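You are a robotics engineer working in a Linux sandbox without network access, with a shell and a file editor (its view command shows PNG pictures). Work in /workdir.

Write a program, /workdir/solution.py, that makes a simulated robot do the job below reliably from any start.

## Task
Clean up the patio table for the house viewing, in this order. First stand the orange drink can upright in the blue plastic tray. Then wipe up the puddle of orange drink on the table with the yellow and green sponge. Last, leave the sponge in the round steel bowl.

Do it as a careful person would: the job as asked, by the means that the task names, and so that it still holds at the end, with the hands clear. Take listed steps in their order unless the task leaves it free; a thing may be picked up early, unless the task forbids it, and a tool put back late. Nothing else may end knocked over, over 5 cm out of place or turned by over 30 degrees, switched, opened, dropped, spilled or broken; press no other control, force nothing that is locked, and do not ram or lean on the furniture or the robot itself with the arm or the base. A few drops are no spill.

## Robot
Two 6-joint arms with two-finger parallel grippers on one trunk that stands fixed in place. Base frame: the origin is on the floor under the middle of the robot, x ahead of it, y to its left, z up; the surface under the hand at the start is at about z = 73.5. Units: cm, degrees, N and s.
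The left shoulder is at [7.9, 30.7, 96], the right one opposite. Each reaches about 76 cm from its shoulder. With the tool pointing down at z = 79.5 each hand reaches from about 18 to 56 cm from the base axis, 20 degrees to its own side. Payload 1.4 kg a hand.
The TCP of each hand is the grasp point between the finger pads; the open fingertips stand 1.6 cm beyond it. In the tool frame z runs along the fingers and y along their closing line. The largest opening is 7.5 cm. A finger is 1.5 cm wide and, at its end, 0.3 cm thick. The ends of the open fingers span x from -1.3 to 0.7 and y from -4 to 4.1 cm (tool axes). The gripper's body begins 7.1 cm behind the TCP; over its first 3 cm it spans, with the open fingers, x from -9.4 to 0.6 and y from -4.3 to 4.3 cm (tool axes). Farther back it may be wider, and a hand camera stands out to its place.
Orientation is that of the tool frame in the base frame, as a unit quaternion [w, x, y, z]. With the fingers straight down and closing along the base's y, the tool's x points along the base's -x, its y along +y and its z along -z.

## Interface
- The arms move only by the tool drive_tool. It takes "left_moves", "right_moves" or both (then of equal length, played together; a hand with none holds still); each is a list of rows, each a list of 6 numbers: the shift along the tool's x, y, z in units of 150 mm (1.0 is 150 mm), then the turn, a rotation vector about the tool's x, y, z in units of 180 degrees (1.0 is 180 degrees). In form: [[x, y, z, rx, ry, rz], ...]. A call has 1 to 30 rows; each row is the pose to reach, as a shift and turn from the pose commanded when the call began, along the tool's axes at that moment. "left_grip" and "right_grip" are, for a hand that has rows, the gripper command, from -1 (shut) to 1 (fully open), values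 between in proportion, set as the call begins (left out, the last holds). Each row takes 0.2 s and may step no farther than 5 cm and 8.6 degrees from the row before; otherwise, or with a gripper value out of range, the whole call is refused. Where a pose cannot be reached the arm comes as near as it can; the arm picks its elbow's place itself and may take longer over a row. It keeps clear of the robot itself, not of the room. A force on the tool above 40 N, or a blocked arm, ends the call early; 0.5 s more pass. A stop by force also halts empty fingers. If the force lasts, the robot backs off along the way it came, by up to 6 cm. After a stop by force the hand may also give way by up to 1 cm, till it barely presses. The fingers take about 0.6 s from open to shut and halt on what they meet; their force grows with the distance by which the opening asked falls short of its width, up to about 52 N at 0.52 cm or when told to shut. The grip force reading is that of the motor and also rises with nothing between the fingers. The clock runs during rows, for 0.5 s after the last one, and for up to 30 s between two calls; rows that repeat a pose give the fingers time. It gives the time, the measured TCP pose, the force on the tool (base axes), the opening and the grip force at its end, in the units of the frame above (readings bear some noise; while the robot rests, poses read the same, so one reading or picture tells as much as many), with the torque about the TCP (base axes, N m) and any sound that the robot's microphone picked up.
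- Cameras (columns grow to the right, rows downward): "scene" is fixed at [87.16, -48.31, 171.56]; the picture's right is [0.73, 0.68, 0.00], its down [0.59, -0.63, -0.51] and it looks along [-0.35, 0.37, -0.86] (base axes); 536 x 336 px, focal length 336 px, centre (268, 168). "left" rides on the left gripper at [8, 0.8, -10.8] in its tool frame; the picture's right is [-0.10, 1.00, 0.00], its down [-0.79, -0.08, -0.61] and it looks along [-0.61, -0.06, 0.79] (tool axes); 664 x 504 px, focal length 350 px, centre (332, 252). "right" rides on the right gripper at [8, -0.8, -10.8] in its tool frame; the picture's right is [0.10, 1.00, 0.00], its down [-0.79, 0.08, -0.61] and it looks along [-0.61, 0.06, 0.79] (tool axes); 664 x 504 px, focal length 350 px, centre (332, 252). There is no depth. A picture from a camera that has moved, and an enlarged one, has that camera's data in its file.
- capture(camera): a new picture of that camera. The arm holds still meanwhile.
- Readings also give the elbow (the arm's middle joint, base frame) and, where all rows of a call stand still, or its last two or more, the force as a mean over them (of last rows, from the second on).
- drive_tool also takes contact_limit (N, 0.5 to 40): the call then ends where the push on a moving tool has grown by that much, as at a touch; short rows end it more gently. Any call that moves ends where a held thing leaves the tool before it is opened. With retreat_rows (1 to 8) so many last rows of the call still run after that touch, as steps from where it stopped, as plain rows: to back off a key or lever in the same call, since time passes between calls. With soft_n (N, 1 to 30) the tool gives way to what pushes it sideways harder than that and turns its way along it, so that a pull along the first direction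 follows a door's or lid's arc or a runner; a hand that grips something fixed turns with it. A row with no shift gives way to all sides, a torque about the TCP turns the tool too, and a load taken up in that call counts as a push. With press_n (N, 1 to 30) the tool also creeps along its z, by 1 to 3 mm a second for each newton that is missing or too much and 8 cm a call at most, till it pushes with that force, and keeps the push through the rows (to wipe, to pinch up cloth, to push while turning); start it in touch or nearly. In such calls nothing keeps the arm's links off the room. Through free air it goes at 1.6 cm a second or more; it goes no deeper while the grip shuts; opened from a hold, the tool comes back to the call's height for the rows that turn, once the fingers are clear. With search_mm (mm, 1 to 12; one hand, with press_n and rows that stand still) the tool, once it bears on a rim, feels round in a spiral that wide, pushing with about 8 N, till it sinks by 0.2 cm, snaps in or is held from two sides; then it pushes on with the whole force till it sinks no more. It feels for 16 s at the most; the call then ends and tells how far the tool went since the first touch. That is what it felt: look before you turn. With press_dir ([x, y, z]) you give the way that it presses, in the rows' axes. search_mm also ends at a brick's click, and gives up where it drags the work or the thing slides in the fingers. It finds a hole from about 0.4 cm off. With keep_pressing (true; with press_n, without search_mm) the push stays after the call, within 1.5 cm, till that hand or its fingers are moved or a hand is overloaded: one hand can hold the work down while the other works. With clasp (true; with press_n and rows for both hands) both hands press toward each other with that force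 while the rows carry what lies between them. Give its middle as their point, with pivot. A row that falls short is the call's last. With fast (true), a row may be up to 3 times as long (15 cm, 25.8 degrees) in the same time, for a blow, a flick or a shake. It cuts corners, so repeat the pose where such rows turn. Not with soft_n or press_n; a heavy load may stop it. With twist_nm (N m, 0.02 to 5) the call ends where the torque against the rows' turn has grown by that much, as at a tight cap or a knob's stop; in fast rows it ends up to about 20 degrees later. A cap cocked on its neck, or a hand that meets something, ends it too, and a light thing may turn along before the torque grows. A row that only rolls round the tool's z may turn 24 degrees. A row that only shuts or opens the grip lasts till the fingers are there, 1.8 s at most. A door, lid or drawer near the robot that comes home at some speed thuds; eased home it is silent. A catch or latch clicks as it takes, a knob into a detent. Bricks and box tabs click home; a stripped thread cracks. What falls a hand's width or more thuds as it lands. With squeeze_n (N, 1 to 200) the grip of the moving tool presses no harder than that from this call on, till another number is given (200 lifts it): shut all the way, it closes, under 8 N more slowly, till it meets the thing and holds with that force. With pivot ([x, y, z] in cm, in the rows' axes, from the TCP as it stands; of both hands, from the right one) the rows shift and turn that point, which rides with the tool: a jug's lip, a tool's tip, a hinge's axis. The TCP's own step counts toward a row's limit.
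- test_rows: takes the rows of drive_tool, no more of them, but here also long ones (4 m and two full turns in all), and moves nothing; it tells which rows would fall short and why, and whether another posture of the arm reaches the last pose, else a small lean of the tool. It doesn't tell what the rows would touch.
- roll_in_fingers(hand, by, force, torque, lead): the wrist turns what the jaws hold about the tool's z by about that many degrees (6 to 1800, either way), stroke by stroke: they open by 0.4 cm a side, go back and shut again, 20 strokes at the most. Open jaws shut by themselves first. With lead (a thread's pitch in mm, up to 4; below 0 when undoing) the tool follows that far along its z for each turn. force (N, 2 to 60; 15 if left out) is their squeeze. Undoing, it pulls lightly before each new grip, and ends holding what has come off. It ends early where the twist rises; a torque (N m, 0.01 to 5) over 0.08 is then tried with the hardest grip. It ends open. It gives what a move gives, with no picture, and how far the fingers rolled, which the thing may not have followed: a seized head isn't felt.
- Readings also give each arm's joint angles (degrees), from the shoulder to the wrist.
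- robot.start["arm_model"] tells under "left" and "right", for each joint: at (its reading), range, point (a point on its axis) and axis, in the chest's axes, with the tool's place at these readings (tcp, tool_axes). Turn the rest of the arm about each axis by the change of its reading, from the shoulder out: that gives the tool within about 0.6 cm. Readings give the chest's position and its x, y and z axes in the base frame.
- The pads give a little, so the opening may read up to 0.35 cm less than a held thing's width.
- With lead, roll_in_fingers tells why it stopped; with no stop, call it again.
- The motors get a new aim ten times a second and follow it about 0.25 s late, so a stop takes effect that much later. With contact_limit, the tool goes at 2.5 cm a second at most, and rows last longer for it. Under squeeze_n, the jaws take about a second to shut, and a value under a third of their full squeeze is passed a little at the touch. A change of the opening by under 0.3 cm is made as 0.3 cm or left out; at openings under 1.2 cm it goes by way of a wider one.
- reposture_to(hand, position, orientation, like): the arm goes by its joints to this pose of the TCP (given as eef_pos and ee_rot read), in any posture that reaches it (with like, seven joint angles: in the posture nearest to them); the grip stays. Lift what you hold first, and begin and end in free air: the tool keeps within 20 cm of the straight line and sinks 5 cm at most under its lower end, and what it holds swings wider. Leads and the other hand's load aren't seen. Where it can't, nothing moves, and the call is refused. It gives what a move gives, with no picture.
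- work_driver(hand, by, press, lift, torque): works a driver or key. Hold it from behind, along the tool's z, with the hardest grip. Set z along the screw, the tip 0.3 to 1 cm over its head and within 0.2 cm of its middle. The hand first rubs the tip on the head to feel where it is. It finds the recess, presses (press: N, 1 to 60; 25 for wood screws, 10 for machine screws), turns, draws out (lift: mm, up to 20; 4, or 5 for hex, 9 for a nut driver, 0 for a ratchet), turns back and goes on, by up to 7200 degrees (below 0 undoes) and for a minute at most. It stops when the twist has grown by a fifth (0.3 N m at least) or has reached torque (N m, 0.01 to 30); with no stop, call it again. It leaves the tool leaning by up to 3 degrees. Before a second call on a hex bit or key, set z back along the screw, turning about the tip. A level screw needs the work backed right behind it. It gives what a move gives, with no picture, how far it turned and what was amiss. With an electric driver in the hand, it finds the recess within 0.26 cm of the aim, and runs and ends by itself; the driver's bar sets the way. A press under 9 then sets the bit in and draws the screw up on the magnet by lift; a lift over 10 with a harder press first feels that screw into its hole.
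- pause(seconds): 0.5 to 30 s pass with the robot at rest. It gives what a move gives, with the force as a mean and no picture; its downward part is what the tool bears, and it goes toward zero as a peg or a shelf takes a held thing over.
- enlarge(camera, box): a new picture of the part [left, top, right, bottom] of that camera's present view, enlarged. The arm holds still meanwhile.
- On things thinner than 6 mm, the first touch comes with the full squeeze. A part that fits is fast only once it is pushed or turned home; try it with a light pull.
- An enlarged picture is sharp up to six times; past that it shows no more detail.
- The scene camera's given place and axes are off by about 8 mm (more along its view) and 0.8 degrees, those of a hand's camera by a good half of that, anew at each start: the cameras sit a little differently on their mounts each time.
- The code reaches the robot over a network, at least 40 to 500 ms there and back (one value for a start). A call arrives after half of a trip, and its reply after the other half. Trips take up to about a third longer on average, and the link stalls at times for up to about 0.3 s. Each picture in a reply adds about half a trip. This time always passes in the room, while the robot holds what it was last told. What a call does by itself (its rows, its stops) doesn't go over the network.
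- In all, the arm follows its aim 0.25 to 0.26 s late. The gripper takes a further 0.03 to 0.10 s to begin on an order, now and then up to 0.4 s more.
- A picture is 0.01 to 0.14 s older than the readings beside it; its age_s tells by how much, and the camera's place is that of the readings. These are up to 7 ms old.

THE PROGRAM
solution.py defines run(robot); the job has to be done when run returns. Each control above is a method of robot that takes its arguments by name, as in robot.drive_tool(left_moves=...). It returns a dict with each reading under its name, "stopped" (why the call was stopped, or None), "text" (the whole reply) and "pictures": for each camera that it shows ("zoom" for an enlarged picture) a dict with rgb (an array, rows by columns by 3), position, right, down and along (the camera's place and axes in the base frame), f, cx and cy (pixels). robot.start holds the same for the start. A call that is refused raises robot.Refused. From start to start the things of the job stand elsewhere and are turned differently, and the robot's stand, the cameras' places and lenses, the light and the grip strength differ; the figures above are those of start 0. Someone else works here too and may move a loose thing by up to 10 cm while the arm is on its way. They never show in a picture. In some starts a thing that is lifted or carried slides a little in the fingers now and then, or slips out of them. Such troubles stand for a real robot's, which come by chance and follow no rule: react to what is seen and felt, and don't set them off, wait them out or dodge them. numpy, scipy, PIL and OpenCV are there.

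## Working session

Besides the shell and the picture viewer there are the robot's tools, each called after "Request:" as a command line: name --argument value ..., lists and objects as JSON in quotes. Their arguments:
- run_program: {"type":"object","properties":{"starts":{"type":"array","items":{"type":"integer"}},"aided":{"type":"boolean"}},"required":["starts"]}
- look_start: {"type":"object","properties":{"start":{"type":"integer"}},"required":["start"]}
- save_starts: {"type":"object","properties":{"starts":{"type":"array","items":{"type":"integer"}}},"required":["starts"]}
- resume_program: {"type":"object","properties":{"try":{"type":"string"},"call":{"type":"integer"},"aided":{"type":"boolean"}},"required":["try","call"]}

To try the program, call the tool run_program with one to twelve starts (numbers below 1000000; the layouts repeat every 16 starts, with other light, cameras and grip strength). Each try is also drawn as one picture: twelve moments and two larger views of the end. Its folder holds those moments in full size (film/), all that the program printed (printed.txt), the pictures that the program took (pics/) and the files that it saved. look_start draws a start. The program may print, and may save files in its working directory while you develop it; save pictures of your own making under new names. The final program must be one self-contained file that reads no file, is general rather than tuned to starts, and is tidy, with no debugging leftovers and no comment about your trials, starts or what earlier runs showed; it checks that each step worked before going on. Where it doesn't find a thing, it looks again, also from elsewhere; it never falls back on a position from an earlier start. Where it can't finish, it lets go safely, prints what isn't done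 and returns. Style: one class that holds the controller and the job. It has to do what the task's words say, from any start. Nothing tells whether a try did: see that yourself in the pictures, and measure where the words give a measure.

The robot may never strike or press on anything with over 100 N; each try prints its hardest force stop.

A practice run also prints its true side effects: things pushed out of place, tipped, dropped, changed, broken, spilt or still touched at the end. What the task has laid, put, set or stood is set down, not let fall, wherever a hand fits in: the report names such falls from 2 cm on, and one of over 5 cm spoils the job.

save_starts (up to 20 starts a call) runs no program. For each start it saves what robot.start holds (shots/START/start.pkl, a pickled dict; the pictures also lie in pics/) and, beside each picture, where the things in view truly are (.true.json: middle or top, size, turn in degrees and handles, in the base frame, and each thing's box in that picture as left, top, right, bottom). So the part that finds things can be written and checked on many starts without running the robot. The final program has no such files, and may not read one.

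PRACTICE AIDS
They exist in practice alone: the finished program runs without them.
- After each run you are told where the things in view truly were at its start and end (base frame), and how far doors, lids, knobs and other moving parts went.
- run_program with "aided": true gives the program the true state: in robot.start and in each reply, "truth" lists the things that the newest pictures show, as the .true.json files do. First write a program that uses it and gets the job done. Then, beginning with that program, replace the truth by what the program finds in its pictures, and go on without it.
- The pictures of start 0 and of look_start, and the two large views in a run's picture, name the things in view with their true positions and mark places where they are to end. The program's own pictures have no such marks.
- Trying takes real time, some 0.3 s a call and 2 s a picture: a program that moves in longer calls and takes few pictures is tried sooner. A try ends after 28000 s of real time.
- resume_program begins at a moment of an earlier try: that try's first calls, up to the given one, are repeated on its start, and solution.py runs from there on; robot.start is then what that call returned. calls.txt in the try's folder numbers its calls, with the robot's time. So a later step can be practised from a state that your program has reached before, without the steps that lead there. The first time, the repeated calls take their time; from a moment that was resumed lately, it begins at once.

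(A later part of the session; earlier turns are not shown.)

```bash
cd /workdir; sed -n 1,420p src/head.py
```

```text
"""Clear the patio table: the can into the tray, the puddle wiped up, the sponge into the bowl.

Things are found by fitting their outlines to the pictures. One Kalman filter holds their places together with the
errors of the cameras and of the hands' pose readings, so the hands are steered by where they truly are.
Units are cm, degrees and N, in the base frame.
"""
import itertools
import math
from types import SimpleNamespace

import cv2
import numpy as np
from scipy.spatial import cKDTree
from scipy.spatial.transform import Rotation

TABLE = 73.5
UP = np.array([0.0, 0.0, 1.0])


# ---------------------------------------------------------------- geometry

def turn(degrees):
    return cv2.Rodrigues(np.radians(degrees).astype(float))[0]


def turn_between(first, second):
    """The rotation vector, in the first frame's axes, that leads from it to the second."""
    return np.degrees(Rotation.from_matrix(first.T @ second).as_rotvec())


def heading(degrees):
    return np.array([math.cos(math.radians(degrees)), math.sin(math.radians(degrees)), 0.0])


def ramp(values, low, high):
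    return np.clip((values - low) / (high - low), 0, 1)


def ring(radius, z, count=36):
    angle = np.linspace(0, 2 * np.pi, count, endpoint=False)
    return np.c_[radius * np.cos(angle), radius * np.sin(angle), np.full(count, z)]


def lathed(*profile):
    return np.vstack([ring(radius, z) for radius, z in profile])


def slab(length, width, corner, z):
    angle = np.radians([quarter + step for quarter in (0, 90, 180, 270) for step in (0.1, 22, 45, 68, 89.9)])
    rim = np.c_[np.cos(angle), np.sin(angle)]
    return np.c_[np.sign(rim) * [length / 2 - corner, width / 2 - corner] + corner * rim, np.full(len(angle), z)]


def placed(points, pose):
    """The points of a thing that stands on the table at pose (x, y, yaw), in the base frame."""
    return points @ np.array([heading(pose[2]), heading(pose[2] + 90), UP]) + [pose[0], pose[1], TABLE]


def hull_of(points):
    return points[cv2.convexHull(points.astype(np.float32), returnPoints=False)[:, 0]]


def area(polygon):
    return cv2.contourArea(polygon.astype(np.float32))


def outside(hull, points):
    """How far points lie outside a convex polygon; negative inside."""
    edge = np.roll(hull, -1, 0) - hull
    normal = np.c_[edge[:, 1], -edge[:, 0]] / (np.hypot(*edge.T)[:, None] + 1e-9)
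    return (points @ normal.T - (normal * hull).sum(1)).max(-1)


# Each thing's convex body and, for the round ones, the ring that shows as an inner edge.
SHAPES = {
    "tray": [np.vstack([slab(22, 16, 2, 5.5), slab(22, 16, 2, 5.2), slab(18.8, 12.8, 1.5, 0.2)])],
    "sponge": [np.vstack([slab(9.1, 6.1, 0.7, 3.15), slab(9.1, 6.1, 0.7, 0.1)])],
    "can": [lathed((3.3, 1.0), (3.3, 9.9), (2.7, 11.45)), lathed((2.7, 11.45), (2.7, 11.2))],
    "bowl": [lathed((9.5, 0.1), (9.0, 2.0), (7.8, 5.5)), lathed((7.6, 5.5))],
}
SHAPES["tipped sponge"] = [np.vstack([slab(9.1, 3.15, 0.5, 6.1), slab(9.1, 3.15, 0.5, 0.1)])]
SHAPES["fallen can"] = [part[:, ::-1] * [1, 1, -1] + [-5.75, 0, 3.3] for part in SHAPES["can"]]  # its lid toward its yaw
POSTURES = {"tray": ["tray"], "sponge": ["sponge", "tipped sponge"], "can": ["can", "fallen can"], "bowl": ["bowl"]}
TRAY_FLOOR, BOWL_FLOOR, CAN_WEIGHT = 0.4, 0.7, 3.5


# ---------------------------------------------------------------- the arms

BASES = {"left": np.array([6.0, 30.0, 96.0]), "right": np.array([6.0, -30.0, 96.0])}
UPPER_ARM, FOREARM, ELBOW_STEP, WRIST_LINK = 26.4, 24.5, 6.0, 7.4
HAND_ROOT = np.array([-4.4, 0.0, -16.63])
JOINT_LIMITS = np.array([[-100, -80, 30, -87.5, -87, -117], [100, 100, 172, 87.5, 87, 117]])
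JOINT_RESERVE = np.array([5, 5, 4, 3, 10, 10])
STIFFNESS = np.array([80, 80, 80, 10.5, 10.5, 10.5])  # N m per radian
FRICTION = np.array([0.15, 0.7, 0.8, 0.55, 0.2, 0.15])  # degrees by which a moving joint trails its command
FINGER = np.array([[0.7, 5.16, -2.73], [0.7, 4.7, -1.61], [0.7, 4.46, -0.97], [0.7, 4.32, -0.26], [0.7, 3.98, 1.72],
                   [0.59, 3.75, 1.85], [-0.54, 3.75, 1.66], [-1.12, 3.75, 1.26], [-2.35, 3.75, -0.45]])
# Balls (x, y, z, radius) in tool axes: the fingers, then the gripper's body and the camera on its stalk.
FINGER_BALLS = np.array([[x, side * y, z, radius] for side in (-1, 1) for x, y, z, radius in (
    (-0.2, 3.9, 1.0, 0.7), (-0.8, 4.1, -1.8, 1.2), (-1.5, 4.5, -5.0, 1.9))])
BODY_BALLS = np.array([[-2, 3.2, -8.5, 2.8], [-2, -3.2, -8.5, 2.8], [-7, 3.2, -8.5, 2.8], [-7, -3.2, -8.5, 2.8],
                       [-4.4, 0, -14, 4.0], [4.5, 0, -11.5, 1.5], [8, 0, -10.8, 2.0]])


def tool_axes(yaw, pitch, roll=0.0):
    """The tool pointing down, tipped outward by pitch toward yaw, then rolled about its fingers."""
    return turn([0, 0, yaw]) @ turn([0, 180 - pitch, 0]) @ turn([0, 0, roll])


def bearing(hand, point):
    return math.degrees(math.atan2(point[1] - BASES[hand][1], point[0] - BASES[hand][0]))


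def joints(hand, tcp, rot):
    """The six joint angles for a tool pose; beyond its reach the arm is stretched straight."""
    root = tcp + rot @ HAND_ROOT
    swing = bearing(hand, root)
    out, side, root = heading(swing), heading(swing + 90), root - BASES[hand]
    pitch = math.atan2(rot[:, 2] @ out, -rot[2, 2])
    across, up = root @ out - WRIST_LINK * math.sin(pitch) - 2, root[2] + WRIST_LINK * math.cos(pitch)
    lower = math.hypot(FOREARM, ELBOW_STEP)
    bend = math.acos(min(1, (across ** 2 + up ** 2 - UPPER_ARM ** 2 - lower ** 2) / (2 * UPPER_ARM * lower)))
    shoulder = math.atan2(across, up) - math.atan2(lower * math.sin(bend), UPPER_ARM + lower * math.cos(bend))
    elbow = bend + math.atan2(ELBOW_STEP, FOREARM)
    back = -math.cos(pitch) * out - math.sin(pitch) * UP
    roll = math.atan2(-back @ rot[:, 1], back @ rot[:, 0])
    sway = math.asin(rot[:, 2] @ side)
    return np.r_[swing, np.degrees([shoulder, elbow, math.pi - pitch - shoulder - elbow, sway, roll])]


def arm_pose(hand, angles):
    """The TCP, the tool's axes, and the places of shoulder, elbow, wrist and hand root for six joint angles."""
    out, side = heading(angles[0]), heading(angles[0] + 90)

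    def leaning(degrees):
        return math.sin(math.radians(degrees)) * out + math.cos(math.radians(degrees)) * UP

    upper, lower, link = np.cumsum(angles[1:4])
    shoulder = BASES[hand] + 2 * out
    elbow = shoulder + UPPER_ARM * leaning(upper)
    wrist = elbow + FOREARM * leaning(lower) + ELBOW_STEP * leaning(lower - 90)
    root = wrist + WRIST_LINK * leaning(link)
    rot = np.c_[leaning(link + 90), side, leaning(link)] @ turn([-angles[4], 0, 0]) @ turn([0, 0, angles[5]])
    return root - rot @ HAND_ROOT, rot, np.array([shoulder, elbow, wrist, root])


def flex(hand, angles, force):
    """How far each soft joint has to be commanded beyond its place for the TCP to exert a force."""
    if not np.any(force):
        return 0
    tcp = arm_pose(hand, angles)[0]
    levers = np.array([arm_pose(hand, angles + step)[0] - tcp for step in np.eye(6)]) / math.radians(1) / 100
    return np.degrees(levers @ force / STIFFNESS)


def mileage(poses):
    """The way gone at each of a run of poses; a turn counts as a shift of 1 cm for each 2.2 degrees."""
    steps = [max(np.linalg.norm(b[0] - a[0]), np.linalg.norm(turn_between(a[1], b[1])) / 2.2) for a, b in zip(poses, poses[1:])]
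    return np.r_[0, np.cumsum(steps)]


def eased(distance, degrees, pace):
    """Fractions of a move, one a row, that start and end gently."""
    count = math.ceil(1.4 * max(distance / pace, degrees / (2.2 * pace), 0.01))
    even = np.arange(1, count + 1) / count
    return 0.3 * even + 0.7 * (1 - np.cos(np.pi * even)) / 2


# ---------------------------------------------------------------- pictures

# The filter's state: (x, y, yaw) of each thing, then for each camera its turn, shift, zoom (%) and barrel (%), and the
# errors of the six joints that carry it.
SLOTS = {name: np.arange(start, start + size) for name, start, size in (
    ("tray", 0, 3), ("sponge", 3, 3), ("can", 6, 3), ("bowl", 9, 3), ("scene", 12, 8), ("left", 20, 14), ("right", 34, 14))}
SLOTS.update({kind: SLOTS[thing] for thing, kinds in POSTURES.items() for kind in kinds})
FIRST_SPREAD = np.array([15, 15, 40] * 4 + [0.6] * 3 + [0.7] * 3 + [1.5, 4]
                        + [0.5, 0.5, 0.5, 0.1, 0.1, 0.25, 2, 4, 0.8, 1.3, 1.5, 3, 2.3, 3.5] * 2)
JOINT_DRIFT = np.array([0.25, 0.5, 0.6, 0.9, 0.6, 0.6])  # by how much the joints' errors change with the posture


def make_view(picture, camera):
    smooth = cv2.GaussianBlur(np.asarray(picture["rgb"], np.float32) / 255, (0, 0), 0.7)
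    hsv = cv2.cvtColor(smooth, cv2.COLOR_RGB2HSV)
    hue, sat, val = hsv.transpose(2, 0, 1)
    orange = ramp(hue, 12, 18) * ramp(hue, 52, 44) * (val > 0.12)
    u, _, vt = np.linalg.svd(np.array([picture["right"], picture["down"], picture["along"]], float))
    origin = np.array(picture["position"], float)
    return SimpleNamespace(
        camera=camera, hsv=hsv, log=np.log(smooth + 0.04), orange=orange * ramp(sat, 0.3, 0.6), paint=orange * ramp(sat, 0.52, 0.7),
        hidden=np.zeros(hue.shape, np.uint8), origin=origin, axes=u @ vt, pivot=origin, frame=np.eye(3), f=picture["f"],
        barrel=0.0, centre=np.array([picture["cx"], picture["cy"]]))


def corrected(view, state):
    """The view as it truly is. A hand's camera keeps its own fingers in place whatever its turn and zoom."""
    error, pivot, frame = state[SLOTS[view.camera]], view.pivot, view.frame
    if view.camera in BASES:
        pivot, frame, _ = arm_pose(view.camera, view.angles + error[8:])
    rot = frame @ turn(error[:3]) @ view.frame.T
    arm = view.origin - view.pivot
    arm = arm + error[6] / 100 * (arm @ view.axes[2]) * view.axes[2]
    return SimpleNamespace(**{**vars(view), "axes": view.axes @ rot.T, "f": view.f * (1 + error[6] / 100),
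                              "origin": pivot + rot @ arm + frame @ error[3:6], "barrel": error[7] / 100})


def project(view, points):
    local = (points - view.origin) @ view.axes.T
    flat = local[..., :2] / np.maximum(local[..., 2:], 1.0)
    return view.centre + view.f * flat * (1 - view.barrel * np.minimum(flat[..., :1] ** 2 + flat[..., 1:] ** 2, 1.5))


def on_plane(view, pixels, z):
    flat = (pixels - view.centre) / view.f
    rays = np.c_[flat * (1 + view.barrel * (flat ** 2).sum(1, keepdims=True)), np.ones(len(pixels))] @ view.axes
    return view.origin + rays * ((z - view.origin[2]) / np.minimum(rays[:, 2:], -1e-3))


def sample(image, pixels):
    column = np.clip(pixels[..., 0], 0, image.shape[1] - 1).astype(int)
    row = np.clip(pixels[..., 1], 0, image.shape[0] - 1).astype(int)
    return image[row, column]


def colours(view, pixels):
    return cv2.remap(view.log, (pixels - 0.5).astype(np.float32), None, cv2.INTER_LINEAR)


def visible(view, pixels):
    return (pixels > 0).all(-1) & (pixels < view.hidden.shape[::-1]).all(-1) & (sample(view.hidden, pixels) == 0)


def in_range(view, points):
    """Points before the robot that the view sees closely or steeply enough to measure."""
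    away = np.linalg.norm((points - view.origin)[..., :2], axis=-1)
    steep = view.origin[2] - TABLE > (0.2 if view.camera == "scene" else 0.4) * away
    return (steep | (away < 32)) & (points[..., 0] > 15) & (points[..., 0] < 105) & (abs(points[..., 1]) < 70)


def stencil(view, pixels, margin=0):
    image = np.zeros_like(view.hidden)
    hull = np.clip(hull_of(pixels), -9999, 9999).astype(np.int32)
    cv2.fillPoly(image, [hull], 1)
    if margin:
        cv2.polylines(image, [hull], True, 1, 2 * margin)
    return image


def mount_offset(view):
    """The shift of a hand's camera, in tool axes, that brings the open fingers' outline onto its picture."""
    camera = SimpleNamespace(**{**vars(view), "origin": view.frame.T @ (view.origin - view.pivot), "axes": view.axes @ view.frame})
    points, normals = [], []
    for side in (-1, 1):
        line = FINGER * [1, side, 1]
        for a, b in zip(line, line[1:]):
            du, dv = project(camera, b) - project(camera, a)
            length = math.hypot(du, dv)
            count = int(length / 4) + 2
            points += [a + (b - a) * (i + 0.5) / count for i in range(count)]
            normals += [(-side * dv / length, side * du / length)] * count
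    grey = cv2.GaussianBlur(view.log.mean(2), (0, 0), 0.7)
    slope = np.dstack([cv2.Sobel(grey, -1, 1, 0), cv2.Sobel(grey, -1, 0, 1)]) / 8
    slope /= np.linalg.norm(slope, axis=2, keepdims=True) + 0.03
    best = np.zeros(3)
    for across, ahead, counts in ((1.5, 2.0, (43, 17)), (0.1, 0.3, (9, 9))):
        lateral, depth = np.linspace(-across, across, counts[0]), np.linspace(-ahead, ahead, counts[1])
        shifts = best + np.stack(np.meshgrid(lateral, lateral, depth), -1).reshape(-1, 3) @ camera.axes
        best = shifts[(sample(slope, project(camera, np.array(points) - shifts[:, None])) * normals).sum((1, 2)).argmax()]
    return best


def gripper_parts(width):
    """Convex pieces of the gripper as its own camera sees it, in tool axes."""
    parts = [np.array([[x, y, z] for y in (-6.2, 6.2) for x, z in ((0.7, -6), (0.7, -9), (-9, -6))])]
    root = np.vstack([FINGER[[0, 2, 8]], [[0.7, 6.2, -4.7], [0.7, 6.2, -6.6], [-7, 3.75, -6.6]]])
    for side in (-1, 1):
        parts += [(part + [0, (width - 7.5) / 2, 0]) * [1, side, 1] for part in (FINGER[2:], root)]
    return parts


def outline_of(view, kind, part, state):
    return hull_of(project(corrected(view, state), placed(SHAPES[kind][part], state[SLOTS[kind]])))


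def misfit(view, kind, part, points, state):
    """Distances of edge points from the outline of a thing's part, in units of their expected scatter."""
    scatter = math.hypot(0.7, 0.08 * view.f / np.linalg.norm(view.origin - placed(4 * UP, state[SLOTS[kind]])))
    return outside(outline_of(view, kind, part, state), points) / scatter


def adjust(mean, cov, view, edges, start=None, softnesses=(20, 10, 5, 3, 2, 1.5, 1.5)):
    """Iterated, outlier-tolerant Kalman update from the edges (kind, part, points) found in one view."""
    prior, state = np.linalg.inv(cov), np.array(mean if start is None else start)
    for softness in softnesses:
        info, slope = prior.copy(), prior @ (state - mean)
        for kind, part, points in edges:
            error = misfit(view, kind, part, points, state)
            jacobian = np.zeros((len(error), len(state)))
            for index in (*SLOTS[kind], *SLOTS[view.camera]):
                nudged = state.copy()
                nudged[index] += 0.02
                jacobian[:, index] = (misfit(view, kind, part, points, nudged) - error) / 0.02
            weight = min(0.25, 10 / len(error)) / (1 + (error / softness) ** 2)
            info += jacobian.T @ (jacobian * weight[:, None])
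            slope += jacobian.T @ (weight * error)
        state -= np.linalg.solve(info, slope)
    return state, np.linalg.inv(info)


def loosened(mean, cov, kind, pose):
    """The estimate with all knowledge of one thing dropped, starting afresh from pose."""
    mean, cov, slot = mean.copy(), cov.copy(), SLOTS[kind]
    mean[slot], cov[slot], cov[:, slot] = pose, 0, 0
    cov[slot, slot] = FIRST_SPREAD[slot] ** 2
    return mean, cov


def colour_mask(view, kind, strict=False):
    hue, sat, val = view.hsv.transpose(2, 0, 1)
    if kind == "tray":
        mask = (hue > 212) & (hue < 250) & (sat > 0.35 + 0.15 * strict)
    elif kind in POSTURES["sponge"]:
        mask = (hue > 43) & (hue < 170) & (sat > np.where(hue > 92, 0.22, 0.39) + 0.07 * strict)
    else:
        mask = (view.paint if strict else view.orange) > 0.5
    return cv2.morphologyEx((mask & (val > 0.1)) * (1 - view.hidden), cv2.MORPH_CLOSE, np.ones((3, 3)))


def blobs(view, kind):
    """The blobs of a thing's colour, each as its convex outline and the points of its own border on that outline."""
    blind = cv2.dilate(view.hidden, np.ones((5, 5)))
    blind[:3] = blind[-3:] = blind[:, :3] = blind[:, -3:] = 1
    for strict in (False, True):
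        for contour in cv2.findContours(colour_mask(view, kind, strict), cv2.RETR_EXTERNAL, cv2.CHAIN_APPROX_NONE)[0]:
            if area(contour) >= 40:
                border = contour[:, 0] + 0.5
                border += 0.3 * np.sign(border - border.mean(0))
                hull = hull_of(border)
                points = border[(outside(hull, border) > -1.5) & (sample(blind, border) == 0)]
                if len(points) >= 15:
                    yield hull, points[::max(1, len(points) // 50)]


def blob_sightings(view, kind, mean, cov, region):
    """Fits of an oblong thing to the blobs of its colour, as (match, state, spread, edges)."""
    seen, body = corrected(view, mean), SHAPES[kind][0]
    for hull, points in blobs(view, kind):
        middle = on_plane(seen, hull.mean(0)[None], TABLE + body[:, 2].mean())[0]
        size = area(hull) / (area(hull_of(project(seen, placed(body, middle)))) + 1)
        if not (in_range(seen, middle) and region(middle) and 0.2 < size < 3):
            continue
        edges, flat = [(kind, 0, points)], on_plane(seen, hull, TABLE + body[:, 2].max())[:, :2].astype(np.float32)
        for yaw in cv2.minAreaRect(flat)[2] + np.arange(0, 180, 45):
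            state, spread = adjust(*loosened(mean, cov, kind, [*middle[:2], yaw]), view, edges)
            expected, covered = (stencil(view, shape) > view.hidden for shape in (outline_of(view, kind, 0, state), hull))
            yield (expected & covered).sum() / max(1, (expected | covered).sum()) - 0.1, state, spread, edges


def likeness(view, kind, feet, axis=UP):
    """How well the picture shows the can or the bowl with its foot on each of these points; about 1 for a match."""
    above = (view.origin - feet) @ axis
    toward = view.origin - feet - above[:, None] * axis
    toward /= np.linalg.norm(toward, axis=1, keepdims=True) + 1e-6

    def spots(radius, angles, heights):
        angle, z = (grid.ravel()[:, None] for grid in np.meshgrid(np.radians(angles), heights))
        around = np.cos(angle) * toward[:, None] + np.sin(angle) * np.cross(axis, toward)[:, None]
        return project(view, feet[:, None] + radius * around + z * axis)

    def mean(values, pixels, unseen):
        return np.where(visible(view, pixels), values, unseen).mean(1)

    def contrast(inner, outer):
        step = np.linalg.norm(sample(view.log, inner) - sample(view.log, outer), axis=2)
        return mean(ramp(step, 0.08, 0.45), outer, 0.35)

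    def orange(pixels, unseen):
        return mean(sample(view.orange, pixels), pixels, unseen)

    def blueness(pixels):
        return sample(view.log[..., 2], pixels) - sample(view.log[..., 1], pixels)

    if kind in POSTURES["can"]:
        sides, heights = (-90, 90), np.linspace(1.5, 9.5, 7)
        shoulder = orange(spots(3.2, np.linspace(-75, 75, 11), [10.1]), 0.3)
        body = orange(spots(3.3, np.linspace(-70, 70, 7), [1.3, 3, 5, 7]), 0.2)
        flanks = orange(spots(4.1, sides, np.linspace(1.5, 11.5, 6)), 0)
        lid = orange(spots(1.6, np.arange(0, 360, 45), [11.7]), 0) * (above > 14)
        outline = contrast(spots(2.9, sides, heights), spots(3.9, sides, heights))
        beyond = spots(3.7, np.linspace(-70, 70, 7), [0.3, -1.0])
        spill = mean(sample(view.paint, beyond), beyond, 0)
        return 0.5 * shoulder + 0.2 * body + 0.45 * outline - 0.5 * (flanks + lid + spill)
    circle, front = np.arange(0, 360, 15), np.linspace(-90, 90, 11)
    inside = np.hstack([spots(3, circle[::4], [5.5]), spots(6, circle[::2], [5.5]), spots(8.6, front, [3.5])])
    around = np.hstack([spots(11, front, [0]), spots(9.8, front + 180, [5.5])])
    steel = mean(ramp(blueness(inside) - np.percentile(blueness(around), 35, axis=1)[:, None], 0, 0.1), inside, 0.3)
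    bare = mean(ramp(np.median(blueness(inside), axis=1)[:, None] - blueness(around), 0, 0.1), around, 0.3)
    coloured = mean(ramp(sample(view.hsv[..., 1], inside), 0.28, 0.4), inside, 0.05)
    return 0.35 * steel + 0.35 * bare + 0.45 * contrast(spots(6.9, circle, [5.5]), spots(8.5, circle, [5.5])) - coloured


def along(outline):
    """Evenly spaced points of a convex outline, and their normals."""
    closed = np.vstack([outline, outline[:1]])
    length = np.r_[0, np.cumsum(np.hypot(*np.diff(closed, axis=0).T))]
    marks = np.linspace(0, length[-1], 60, endpoint=False)
    points = np.c_[np.interp(marks, length, closed[:, 0]), np.interp(marks, length, closed[:, 1])]
    normal = (np.roll(points, -1, 0) - np.roll(points, 1, 0))[:, ::-1] * [1, -1]
    return points[:, None], (normal / (np.linalg.norm(normal, axis=1, keepdims=True) + 1e-9))[:, None]


def snapped(view, outline, reach, outermost):
    """The strongest colour edges within reach pixels of an outline. An outermost edge has no can's paint beyond it."""
    points, normal = along(outline)
    steps = np.arange(-reach, reach + 0.01, 0.5)
    lines = points + steps[:, None] * normal
    strength = np.linalg.norm(colours(view, lines + normal) - colours(view, lines - normal), axis=2)
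    if outermost:
        strength *= 1 - 0.9 * np.max([sample(view.paint, lines + step * normal) for step in (2.5, 2.5 + reach / 2)], axis=0)
    pick = np.arange(len(lines)), (strength / (strength + 0.25) * (1 - 0.3 * (steps / reach) ** 2)).argmax(1)
    return lines[pick][visible(view, lines).all(1) & (strength[pick] > 0.07)]
```

```bash
cd /workdir; sed -n 420,540p src/head.py
```

```text
    return lines[pick][visible(view, lines).all(1) & (strength[pick] > 0.07)]


def crispness(view, outline, reach):
    """The share of an outline along which the picture has an edge that runs the same way."""
    points, normal = along(outline)
    lines = points + np.linspace(-reach, reach, 5)[:, None] * normal
    across, lengthwise = (np.linalg.norm(colours(view, lines + step) - colours(view, lines - step), axis=2).mean(1)
                          for step in (normal, normal[..., ::-1] * [1, -1]))
    return np.where(visible(view, points[:, 0]), ramp(across / (lengthwise + 0.015), 1.2, 3), 0.4).mean()


def standing_guesses(view, kind, mean, cov, region):
    """States to fit the standing can or the bowl from: near its last place, and where the picture looks most like it."""
    seen, slot = corrected(view, mean), SLOTS[kind]
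    feet = np.stack(np.meshgrid(np.arange(15, 105.0), np.arange(-70, 70.0), TABLE), -1).reshape(-1, 3)
    feet = feet[region(feet) & in_range(seen, feet) & visible(seen, project(seen, feet + 6 * UP))]
    if not len(feet):
        return
    feet = np.vstack([feet + lift * UP for lift in ([0] if view.camera == "scene" else [-1.6, -0.8, 0, 0.8, 1.6])])
    scores, last, seeds = likeness(seen, kind, feet), placed(np.zeros(3), mean[slot]), []
    if np.linalg.norm(feet - last, axis=1).min() < 2:
        seeds.append((last, 2.0))
        for hull, points in blobs(view, kind) if kind == "can" else ():
            outline = outline_of(view, kind, 0, mean)
            if outside(outline, hull.mean(0)) < 0 and 0.4 < area(hull) / area(outline) < 2:
                yield adjust(*loosened(mean, cov, kind, mean[slot]), view, [(kind, 0, points)])[0]
    floor = max(0.45, scores.max() - 0.2)
    while len(seeds) < 5 and scores.max() > floor:
        seeds.append((feet[scores.argmax()], 0.75))
        scores[np.linalg.norm(feet - seeds[-1][0], axis=1) < 3] = 0
    cube = np.stack(np.meshgrid(*[np.linspace(-1, 1, 9)] * 3), -1).reshape(-1, 3)
    for foot, size in seeds:
        for near in (size * cube, size / 4 * cube):
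            foot = foot + near[(likeness(seen, kind, foot + near) - 0.02 * np.linalg.norm(near, axis=1)).argmax()]
        state = mean.copy()
        state[slot[:2]] = foot[:2]
        state[SLOTS[view.camera][3:6]] -= (foot[2] - TABLE) * view.frame[2]
        yield state


def fallen_guesses(view, kind, mean, cov, region):
    """States to fit the fallen can from: the best fits to orange blobs, with the lid at either end."""
    slot, taken = SLOTS[kind], []
    for match, state, _, _ in sorted(blob_sightings(view, kind, mean, cov, region), key=lambda fit: -fit[0]):
        ends = placed(np.array([[-5.0, 0, 0], [5, 0, 0]]), state[slot])
        if match > 0.3 and len(taken) < 3 and all(cKDTree(other).query(ends)[0].max() > 1.5 for other in taken):
            taken.append(ends)
            for flip in (0, 180):
                yield state + flip * (np.arange(len(state)) == slot[2])


def round_sightings(view, kind, mean, cov, region):
    """Fits of the can or the bowl to the edges in the picture, as (match, state, spread, edges)."""
    slot, fallen, painted = SLOTS[kind], kind == "fallen can", kind in POSTURES["can"]

    def foot_and_axis(pose):
        return (placed(np.array([-5.75, 0, 3.3]), pose), heading(pose[2])) if fallen else (placed(np.zeros(3), pose), UP)

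    for state in (fallen_guesses if fallen else standing_guesses)(view, kind, mean, cov, region):
        prior, (foot, axis) = loosened(mean, cov, kind, state[slot]), foot_and_axis(state[slot])
        eye = corrected(view, state).origin - foot
        scale, parts = view.f / np.linalg.norm(eye - 5 * axis), range(1 if painted and eye @ axis < 13 else 2)
        for reach in (0.7, 0.5, 0.3, 0.3):
            found = [snapped(view, outline_of(view, kind, part, state), max(2, round(reach * scale)), painted and not part)
                     for part in parts]
            edges = [(kind, part, found[part]) for part in parts if len(found[part]) >= 8]
            state, spread = adjust(*prior, view, edges, state, (4, 1.5))
        if edges:
            foot, axis = foot_and_axis(state[slot])
            alike = likeness(corrected(view, state), kind, foot[None], axis)[0]
            crisp = np.mean([crispness(view, outline_of(view, kind, part, state), 1 + 0.1 * scale) for part in parts])
            rim, normal = along(outline_of(view, kind, 0, state))
            beyond = rim + (2 + scale * np.array([[0.2], [0.6]])) * normal
            leak = (sample(view.paint, beyond) * visible(view, beyond)).max(1).mean() * painted
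            yield 0.5 * alike + 0.6 * crisp - 0.6 * leak, state, spread, edges


def sighting(view, kind, mean, cov, last_kind):
    """The best convincing match for a thing in one posture, or None. It takes more to believe in a change."""
    slot, camera, best = SLOTS[kind], SLOTS[view.camera], None

    def region(points):
        return np.linalg.norm(points[..., :2] - mean[slot][:2], axis=-1) < (17 if last_kind else np.inf)

    fits = blob_sightings if len(SHAPES[kind]) == 1 else round_sightings
    for match, state, spread, edges in fits(view, kind, mean, cov, region):
        agree = (abs(np.concatenate([misfit(view, *edge, state) for edge in edges])) < 1.5).mean()
        strain = (state - mean)[camera] @ np.linalg.solve(cov[np.ix_(camera, camera)], (state - mean)[camera])
        outline = outline_of(view, kind, 0, state)
        shown = (stencil(view, outline) > view.hidden).sum() / (area(outline) + 1)
        change = (state - mean)[slot]
        change[2] = 0 if kind in ("can", "bowl") else (change[2] + 90) % 180 - 90
        slack = 0.3 + 0.01 * np.linalg.norm(view.origin - placed(UP, state[slot]))
        doubt = (cov + spread)[np.ix_(slot, slot)] + np.diag([slack, slack, 4]) ** 2
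        moved = kind != last_kind or change @ np.linalg.solve(doubt, change) > 10
        score = match + 0.4 * agree - 0.01 * strain - 0.15 * moved - 0.05 * (kind != last_kind and kind not in POSTURES)
        view.notes.append(f"{kind.replace(' ', '_')} m{match:.2f} a{agree:.2f} st{strain:.1f} sh{shown:.2f} mv{int(moved)} sc{score:.2f} {state[slot].round(1)}")  # DEBUG
        if score > 0.88 and shown > (0.6 if moved else 0.25) and (best is None or score > best.score):
            best = SimpleNamespace(kind=kind, score=score, state=state, edges=edges, moved=moved, yaw=state[slot][2] - change[2])
    return best


def wet_patches(view, middle, reach):
    """The orange patches on a square of the table, each as an array of points, and the share of it in sight."""
    cells = np.stack(np.meshgrid(*(centre + np.arange(-reach, reach, 0.25) for centre in middle[:2]), TABLE), -1)[:, :, 0]
    pixels = project(view, cells)
    shown = visible(view, pixels) & in_range(view, cells)
    if shown.sum() < 500:
        return [], cells[shown]
    colour = colours(view, pixels)
    red, green, blue = np.moveaxis(colour - np.median(colour[shown], axis=0), 2, 0)
    wet = shown & (red - green > 0.1) & (green - blue > 0.03) & (red > 0.1) & (sample(view.hsv[..., 0], pixels) > 17)
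    count, labels, stats, _ = cv2.connectedComponentsWithStats(cv2.morphologyEx(wet.astype(np.uint8), cv2.MORPH_OPEN, np.ones((2, 2))))
    return [cells[labels == label] for label in range(1, count) if stats[label, cv2.CC_STAT_AREA] >= 5], cells[shown]
```

```bash
cd /workdir; sed -n 1,370p src/job.py
```

```text
# ---------------------------------------------------------------- the job

HANDS = ("left", "right")
SIDES = {"left": 1, "right": -1}
OTHER = {"left": "right", "right": "left"}
SWERVES = (0, 15, -15, 30, -30, 45, -45, 60, -60, 75, -75)
WIPING_FORCE, DRAGGING_FORCE = 4.5, 3.0
CARRY_HEIGHT = 2.5
BEAM = hull_of(np.array([[-10.0, -45], [16.5, -45], [16.5, 45], [-10, 45]]))


class TableClearer:
    """The controller and the job. A step that goes wrong raises RuntimeError and is tried again from a fresh look."""

    def __init__(self, robot):
        self.robot, self.reading = robot, robot.start
        self.state, self.cov = np.zeros(len(FIRST_SPREAD)), np.diag(FIRST_SPREAD ** 2)
        self.known, self.puddle, self.arms = {}, None, {}
        for hand in HANDS:
            tcp, rot = self.measured(hand)
            view = make_view(robot.start["pictures"][hand], hand)
            self.arms[hand] = SimpleNamespace(held=None, lens=rot.T @ (view.origin - tcp), lens_axes=view.axes @ rot,
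                                              offsets=[], looked_from=joints(hand, tcp, rot))
            self.resync(hand)

    # ------------------------------------------------------------ moving

    def measured(self, hand):
        w, x, y, z = self.reading[hand + "_ee_rot"]
        return np.array(self.reading[hand + "_eef_pos"], float), Rotation.from_quat([x, y, z, w]).as_matrix()

    def posed(self, hand, angles):
        """Where the tool truly is at these joint readings."""
        return arm_pose(hand, angles + self.state[SLOTS[hand]][8:])[:2]

    def tool(self, hand):
        return self.posed(hand, joints(hand, *self.measured(hand)))

    def angles_for(self, hand, tcp, rot):
        """The joint readings at which the tool truly has this pose."""
        return joints(hand, tcp, rot) - self.state[SLOTS[hand]][8:]

    def resync(self, hand):
        """Take the measured pose for the commanded one, as the robot does after a stop."""
        arm = self.arms[hand]
        arm.command = self.measured(hand)
        arm.aim, arm.lead, arm.trim, arm.force = joints(hand, *arm.command), np.zeros(6), np.zeros(6), np.zeros(3)
        arm.adrift = True

    def send(self, hand, poses, **options):
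        """Command a run of poses, in as many rows and calls as it takes."""
        arm, steps = self.arms[hand], []
        for (start, start_rot), (end, end_rot) in zip([arm.command, *poses], poses):
            swing = turn_between(start_rot, end_rot)
            count = math.ceil(max(np.linalg.norm(end - start) / 4.8, np.linalg.norm(swing) / 8.2, 0.01))
            steps += [(start + (end - start) * (i + 1) / count, start_rot @ turn(swing * (i + 1) / count)) for i in range(count)]
        for first in range(0, len(steps), 30):
            (origin, axes), chunk = arm.command, steps[first:first + 30]
            rows = [np.r_[axes.T @ (tcp - origin) / 15, turn_between(axes, rot) / 180].tolist() for tcp, rot in chunk]
            self.reading = self.robot.drive_tool(**{hand + "_moves": rows}, **options)
            arm.command = chunk[-1]
            if self.reading["stopped"] or "out of reach" in self.reading["text"]:
                self.resync(hand)
                raise RuntimeError(f"the {hand} arm stopped: {self.reading['stopped'] or 'it cannot get there'}")
            if arm.held and not self.gripping(hand):
                self.reading = self.robot.pause(seconds=0.5)
                if not self.gripping(hand):
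                    raise RuntimeError(f"the {arm.held.kind} slipped from the fingers")

    def follow(self, hand, path, push=(0, 0, 0)):
        """Follow a path of joint angles, commanding ahead by the joints' friction, the load and the wanted push."""
        arm, poses = self.arms[hand], []
        force = np.array(push, float) + (arm.held.weight if arm.held else 0) * UP
        for angles in path:
            arm.lead = np.clip(arm.lead + 2 * (angles - arm.aim), -FRICTION, FRICTION)
            arm.trim = arm.trim * np.exp(-abs(angles - arm.aim) / 6)
            arm.force = arm.force + np.clip(force - arm.force, -1.5, 1.5)
            arm.aim = angles
            command = angles + arm.lead + arm.trim + flex(hand, angles, arm.force)
            poses.append(arm_pose(hand, np.clip(command, *JOINT_LIMITS))[:2])
        self.send(hand, poses + poses[-1:])

    def aimed(self, hand):
        return self.posed(hand, self.arms[hand].aim)

    def slide(self, hand, tcp, rot, pace=1.5, push=(0, 0, 0)):
        """Move in a straight line."""
        start, start_rot = self.aimed(hand)
        swing = turn_between(start_rot, rot)
        shares = eased(max(np.linalg.norm(tcp - start), 2 * pace * np.any(push)), np.linalg.norm(swing), pace)
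        self.follow(hand, [self.angles_for(hand, start + share * (tcp - start), start_rot @ turn(share * swing)) for share in shares], push)

    def travel(self, hand, tcp, rot, pace=3.0, hover=False):
        """Swing the arm to a pose, rising over whatever is in the way. With hover it doesn't come down at the end."""
        arm, obstacles = self.arms[hand], self.obstacles()
        start, goal = arm.aim, self.angles_for(hand, tcp, rot)
        way = [self.posed(hand, start + share * (goal - start)) for share in np.linspace(0, 1, 41)]
        way = [(np.r_[place[:2], z], axes) for (place, axes), z in zip(way, np.linspace(way[0][0][2], tcp[2], 41))]
        marks = mileage(way)
        lifts = np.array([self.intrusion(*pose, obstacles, arm.held, margin=2.2 if arm.held else 1.6) for pose in way])
        lifts = np.maximum((lifts - abs(marks - marks[:, None])).max(1), 0)
        way = [way[0], *((place + lift * UP, axes) for (place, axes), lift in zip(way, lifts)), *way[-1:] * (not hover)]
        angles = np.array([self.angles_for(hand, *pose) for pose in way])
        marks = np.r_[0, np.cumsum(np.maximum(np.diff(mileage(way)), abs(np.diff(angles, axis=0)[:, 1:3]).max(1) / 1.3) + 1e-6)]
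        stops = marks[-1] * eased(marks[-1], 0, pace)
        self.follow(hand, np.array([np.interp(stops, marks, joint) for joint in angles.T]).T)

    def settle(self, hand, within=0.5):
        """Trim the command till the tool, hanging free, is where it is aimed."""
        arm = self.arms[hand]
        for _ in range(4):
            (tcp, rot), (goal, goal_rot, _) = self.measured(hand), arm_pose(hand, arm.aim)
            if np.linalg.norm(goal - tcp) < within and np.linalg.norm(turn_between(rot, goal_rot)) < 4 * within:
                return
            arm.trim = np.clip(arm.trim + arm.aim - joints(hand, tcp, rot), -3, 3)
            self.follow(hand, [arm.aim])

    def set_fingers(self, hand, width, squeeze=None):
        options = {hand + "_grip": width / 3.75 - 1, **({"squeeze_n": squeeze} if squeeze else {})}
        self.send(hand, [self.arms[hand].command], **options)

    def gripping(self, hand):
        return self.reading[hand + "_grip_width"] > 2.0 and self.reading[hand + "_grasp_force"] > 1.0

    def take(self, hand, kind, squeeze, widths, **grasp):
        """Shut the fingers on a thing, check the grip and note how the thing sits in the hand."""
        self.set_fingers(hand, 0, squeeze)
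        self.send(hand, [self.arms[hand].command] * 2)
        if not (self.gripping(hand) and widths[0] < self.reading[hand + "_grip_width"] < widths[1]):
            raise RuntimeError(f"the fingers missed the {kind}")
        tcp, rot = self.tool(hand)
        points = (placed(SHAPES[kind][0], self.place(kind)) - tcp) @ rot
        self.arms[hand].held = SimpleNamespace(kind=kind, points=points, height=tcp[2] - TABLE, origin=(tcp, rot),
                                               weight=CAN_WEIGHT * (kind == "can"), **grasp)
        self.known.discard(kind)

    def set_down(self, hand, tcp, rot):
        """Lower the held thing to a pose and on till it rests. Tells how far above the pose it came to rest."""
        weight = self.arms[hand].held.weight
        self.slide(hand, tcp + 1.2 * UP, rot)
        for depth in (0.5, 1.5, 2.5, 3.5):
            before = self.tool(hand)[0][2]
            self.slide(hand, tcp - 0.3 * depth * UP, rot, pace=0.6, push=-min(weight + 1, depth + weight / 2) * UP)
            if depth > 0.5 and before - self.tool(hand)[0][2] < 0.25:
                break
        return self.tool(hand)[0][2] - tcp[2]

    def let_go(self, hand):
        """Relax the arm where it stands, so that it doesn't spring, and open the fingers."""
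        arm = self.arms[hand]
        arm.held, arm.aim, arm.lead, arm.force = None, joints(hand, *self.measured(hand)), np.zeros(6), np.zeros(3)
        self.follow(hand, [arm.aim] * 2)
        self.set_fingers(hand, 7.5)

    def rest(self, hand, swing=-20, pitch=0, reach=22):
        """Hold the hand high near its own shoulder, swung inward by swing."""
        arm, yaw = self.arms[hand], -SIDES[hand] * swing
        tcp, rot = BASES[hand] + reach * heading(yaw) + (2 + pitch / 5) * UP, tool_axes(yaw, pitch)
        angles = joints(hand, tcp, rot)
        if abs(angles - arm.aim).max() > 1:
            self.travel(hand, *self.posed(hand, angles))
        if arm.adrift and not arm.held:
            self.reading = self.robot.reposture_to(hand=hand, position=tcp.tolist(), orientation=np.roll(Rotation.from_matrix(rot).as_quat(), 1).tolist())
            arm.command, arm.aim, arm.lead, arm.trim, arm.adrift = (tcp, rot), angles, np.zeros(6), np.zeros(6), False

    # ------------------------------------------------------------ room to move

    def place(self, kind):
        return self.state[SLOTS[kind]]

    def obstacles(self, but=()):
        """Upright prisms (footprint, top) round the things on the table and the robot's own beam."""
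        things = [placed(SHAPES[kind][0], self.place(kind)) for kind in self.known if kind not in but]
        return [(hull_of(points[:, :2]), points[:, 2].max()) for points in things] + [(BEAM, 83.0)]

    @staticmethod
    def intrusion(tcp, rot, obstacles, held=None, margin=1.0, fingers=True):
        """By how much the hand, with what it holds, would have to rise to clear the obstacles by margin."""
        balls = [BODY_BALLS, *[FINGER_BALLS] * fingers]
        if held:
            balls.append(np.c_[held.points[::2], np.zeros(len(held.points[::2]))])
        balls = np.vstack(balls)
        centres, radii = tcp + balls[:, :3] @ rot.T, balls[:, 3] + margin
        lift = (TABLE + radii - centres[:, 2])[:len(BODY_BALLS)].max()
        for footprint, top in obstacles:
            gap = np.maximum(outside(footprint, centres[:, :2]), 0)
            near = gap < radii
            if near.any():
                lift = max(lift, (top + np.sqrt(radii[near] ** 2 - gap[near] ** 2) - centres[near, 2]).max())
        return lift

    def reaches(self, hand, tcp, rot):
        angles = self.angles_for(hand, tcp, rot)
        in_limits = (angles > JOINT_LIMITS[0] + JOINT_RESERVE).all() and (angles < JOINT_LIMITS[1] - JOINT_RESERVE).all()
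        return in_limits and np.linalg.norm((tcp + rot @ BODY_BALLS[-1, :3] - BASES[hand])[:2]) > 11.5

    def fits(self, hand, tcp, rot, obstacles, **options):
        return self.reaches(hand, tcp, rot) and self.intrusion(tcp, rot, obstacles, **options) <= 0

    # ------------------------------------------------------------ looking

    def view(self, camera, around=None):
        """A new picture, enlarged round some points if they are given, with the arms and their loads masked out."""
        if around is None:
            view = make_view(self.robot.capture(camera=camera)["pictures"][camera], camera)
        else:
            whole = make_view(self.robot.start["pictures"][camera], camera)
            pixels, size = project(corrected(whole, self.state), around), np.array(whole.hidden.shape[::-1])
            half = size * min(0.5, max(0.1, (np.ptp(pixels, axis=0) / size).max() / 2))
            middle = np.clip((pixels.min(0) + pixels.max(0)) / 2, half, size - half)
            box = np.r_[middle - half, middle + half].round().astype(int).tolist()
            view = make_view(self.robot.enlarge(camera=camera, box=box)["pictures"]["zoom"], camera)
        if camera in HANDS:
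            self.mount(view)
        seen = corrected(view, self.state)
        for hand, arm in self.arms.items():
            tcp, rot = self.tool(hand)
            if arm.held:
                view.hidden |= stencil(view, project(seen, tcp + 1.2 * arm.held.points @ rot.T), 3)
            if hand != camera:
                links = [BASES[hand] - 14 * UP, *arm_pose(hand, joints(hand, *self.measured(hand)))[2], tcp + rot @ [-2, 0, -3.5]]
                ball = lathed((3.8, -3.8), (5.4, 0), (3.8, 3.8))
                for a, b in [*zip(links, links[1:]), (links[-1], tcp + rot @ [4, 0, -11])]:
                    if min((a - seen.origin) @ seen.axes[2], (b - seen.origin) @ seen.axes[2]) > 7:
                        view.hidden |= stencil(view, project(seen, np.vstack([a + ball, b + ball])))
        view.notes = []  # DEBUG
        return view

    def mount(self, view):
        """Tie a hand camera's view to its tool, calibrated on the open fingers, and mask the gripper."""
        arm, width = self.arms[view.camera], self.reading[view.camera + "_grip_width"]
        view.frame = view.axes.T @ arm.lens_axes
        view.pivot = view.origin - view.frame @ arm.lens
        if width > 7.4 and len(arm.offsets) < 5:
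            arm.offsets.append(mount_offset(view))
        if arm.offsets:
            view.origin = view.origin + view.frame @ np.median(arm.offsets, axis=0)
        for part in gripper_parts(width):
            view.hidden |= stencil(view, project(view, view.pivot + part @ view.frame.T), 6)
        self.drift(view)

    def drift(self, view):
        arm, slot = self.arms[view.camera], SLOTS[view.camera][8:]
        view.angles = joints(view.camera, view.pivot, view.frame)
        self.cov[slot, slot] += JOINT_DRIFT ** 2 * min(1.5, np.linalg.norm(view.angles - arm.looked_from) / 50)
        arm.looked_from = view.angles

    def look(self, camera, things=tuple(POSTURES), around=None):
        """Take a picture and bring the things' places up to date. The view returned lists what it showed."""
        view = self.view(camera, around)
        view.found = set()
        for thing in things:
            slot, last, match = SLOTS[thing], self.known.get(thing), None
            self.cov[slot, slot] += np.array([0.1, 0.1, 0.3]) ** 2
            for kind in sorted(POSTURES[thing], key=lambda kind: kind != last) * (not self.holder(thing)):
                if not match or match.moved or match.score < 1.15:
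                    match = max(match, sighting(view, kind, self.state, self.cov, last), key=lambda fit: fit.score if fit else 0)
            if match:
                self.state[slot[2]] = match.yaw
                if match.moved:
                    self.state, self.cov = loosened(self.state, self.cov, thing, match.state[slot])
                self.state, self.cov = adjust(self.state, self.cov, view, match.edges, match.state, (4, 2, 1.5))
                self.known[thing] = match.kind
                view.found.add(thing)
        return view

    def overviews(self):
        """Cameras in turn, each moved to where it sees a new part of the table."""
        yield "scene"
        for swing, pitch, reach in ((22, 20, 30), (35, 0, 24), (0, 25, 34), (48, 25, 36), (20, 30, 46), (-15, 10, 28)):
            for hand in HANDS:
                if not self.arms[hand].held:
                    self.rest(hand, swing, pitch, reach)
                    yield hand
                    if swing > 25:
                        self.rest(hand)

    def find(self, *kinds):
        """Look for things afresh, from one place after another, till each has been seen."""
        missing = set(kinds)
        for count, camera in enumerate(self.overviews()):
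            if count == 3:
                self.known -= missing
            missing -= self.look(camera).found
            if not missing:
                return
        raise RuntimeError(f"cannot find the {' or the '.join(sorted(missing))}")

    def wet_spots(self, view, middle, reach):
        """Orange patches on the table in a view, the can and the sponge apart, and the points that it could see."""
        seen = corrected(view, self.state)
        for kind in self.known:
            seen.hidden = seen.hidden | stencil(view, outline_of(view, kind, 0, self.state), 3)
        return wet_patches(seen, middle, reach)

    def note_puddle(self, view):
        """Keep the fullest sight of the puddle so far."""
        for patch in self.wet_spots(view, [58, 0], 42)[0]:
            compact = len(patch) / 16 > 0.6 * area(hull_of(patch[:, :2])) and np.ptp(patch, axis=0).max() < 25
            if compact and len(patch) > (200 if self.puddle is None else 0.85 * len(self.puddle)):
                self.puddle = patch

    def survey(self):
        for hand in HANDS:
            self.rest(hand)
        for count, camera in enumerate(self.overviews()):
            view = self.look(camera)
            if "can" in self.known:
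                self.note_puddle(view)
            if count >= 2 and len(self.known) == len(SHAPES) and self.puddle is not None:
                return

    def close_in(self, hand, kind, pose_for):
        """Go to the pose that pose_for gives and look, till the thing is where that pose took it to be."""
        for _ in range(4):
            expected = self.place(kind).copy()
            self.travel(hand, *pose_for())
            self.settle(hand)
            if kind not in self.look(hand, [kind]).found:
                raise RuntimeError(f"the {kind} is not where it was")
            if np.linalg.norm((self.place(kind) - expected) * [1, 1, 0.1 * (kind == "sponge")]) < 1.5:
                return
        raise RuntimeError(f"the {kind} does not hold still in the pictures")

    def vantage(self, hand, kind, pitch, back, up):
        """A pose from which a hand's camera has a thing before the fingertips."""
        middle, obstacles = placed(np.zeros(3), self.place(kind)), self.obstacles()
        for more, swerve in itertools.product(range(0, 25, 4), SWERVES):
            yaw = bearing(hand, middle) + swerve
            pose = middle - (back + more / 2) * heading(yaw) + up * UP, tool_axes(yaw, pitch + more)
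            if self.fits(hand, *pose, obstacles, held=self.arms[hand].held, margin=2):
                return pose
        raise RuntimeError(f"the {kind} is out of reach")

    # ------------------------------------------------------------ the can

    def can_grasp(self, hand, pitch):
        """The grasp on the standing can at this pitch that swerves least, as (swerve, tcp, axes), or None."""
        middle, obstacles = placed(np.zeros(3), self.place("can")), self.obstacles(but=["can"])
        height = max(7.6, 3.25 - tool_axes(0, pitch)[2] @ BODY_BALLS[-1, :3])
        for swerve in SWERVES:
            tcp, rot = middle + height * UP, tool_axes(bearing(hand, middle) + swerve, pitch)
            if all(self.fits(hand, tcp + shift, rot, obstacles, margin=1.2) for shift in (0, -6.5 * rot[:, 2], 4 * UP)):
                return abs(swerve), tcp, rot
        return None

    def can_landing(self, hand, pitch, height):
        """The pose that stands the can most safely in the tray, as (cost, tcp, axes), or None."""
        obstacles = self.obstacles(but=["can"])
        choices = itertools.product((0, 1.5, -1.5, 3, -3, 4.2, -4.2, 5, -5), (0, 0.7, -0.7, 1.4, -1.4, 2, -2), (0, 4, 8), SWERVES[:5])
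        costed = [((length / 3.5) ** 4 + (width / 1.1) ** 2 + abs(length) / 20 + tilt / 3 + abs(swerve) / 30, length, width, tilt, swerve)
                  for length, width, tilt, swerve in choices]
        for cost, length, width, tilt, swerve in sorted(costed):
            foot = placed(np.array([length, width, TRAY_FLOOR]), self.place("tray"))
            yaw, lean = bearing(hand, foot) + swerve, math.radians(tilt)
            tcp = foot + (height * math.cos(lean) + 2.7 * math.sin(lean)) * UP - height * math.sin(lean) * heading(yaw)
            if np.linalg.norm((tcp - BASES[hand])[:2]) > 77:
                continue
            rot = tool_axes(yaw, pitch + tilt)
            if self.fits(hand, tcp, rot, obstacles, margin=0.8) and self.reaches(hand, tcp + 8 * UP, rot):
                return cost, tcp, rot
        return None

    def plan_can(self):
        """The hand and the pitch that serve both for taking the can and for standing it in the tray."""
        best = (math.inf, None, None)
        for pitch, hand in itertools.product(range(40, 85, 5), HANDS):
            grasp = (pitch - 40) / 12 < best[0] and self.can_grasp(hand, pitch)
```

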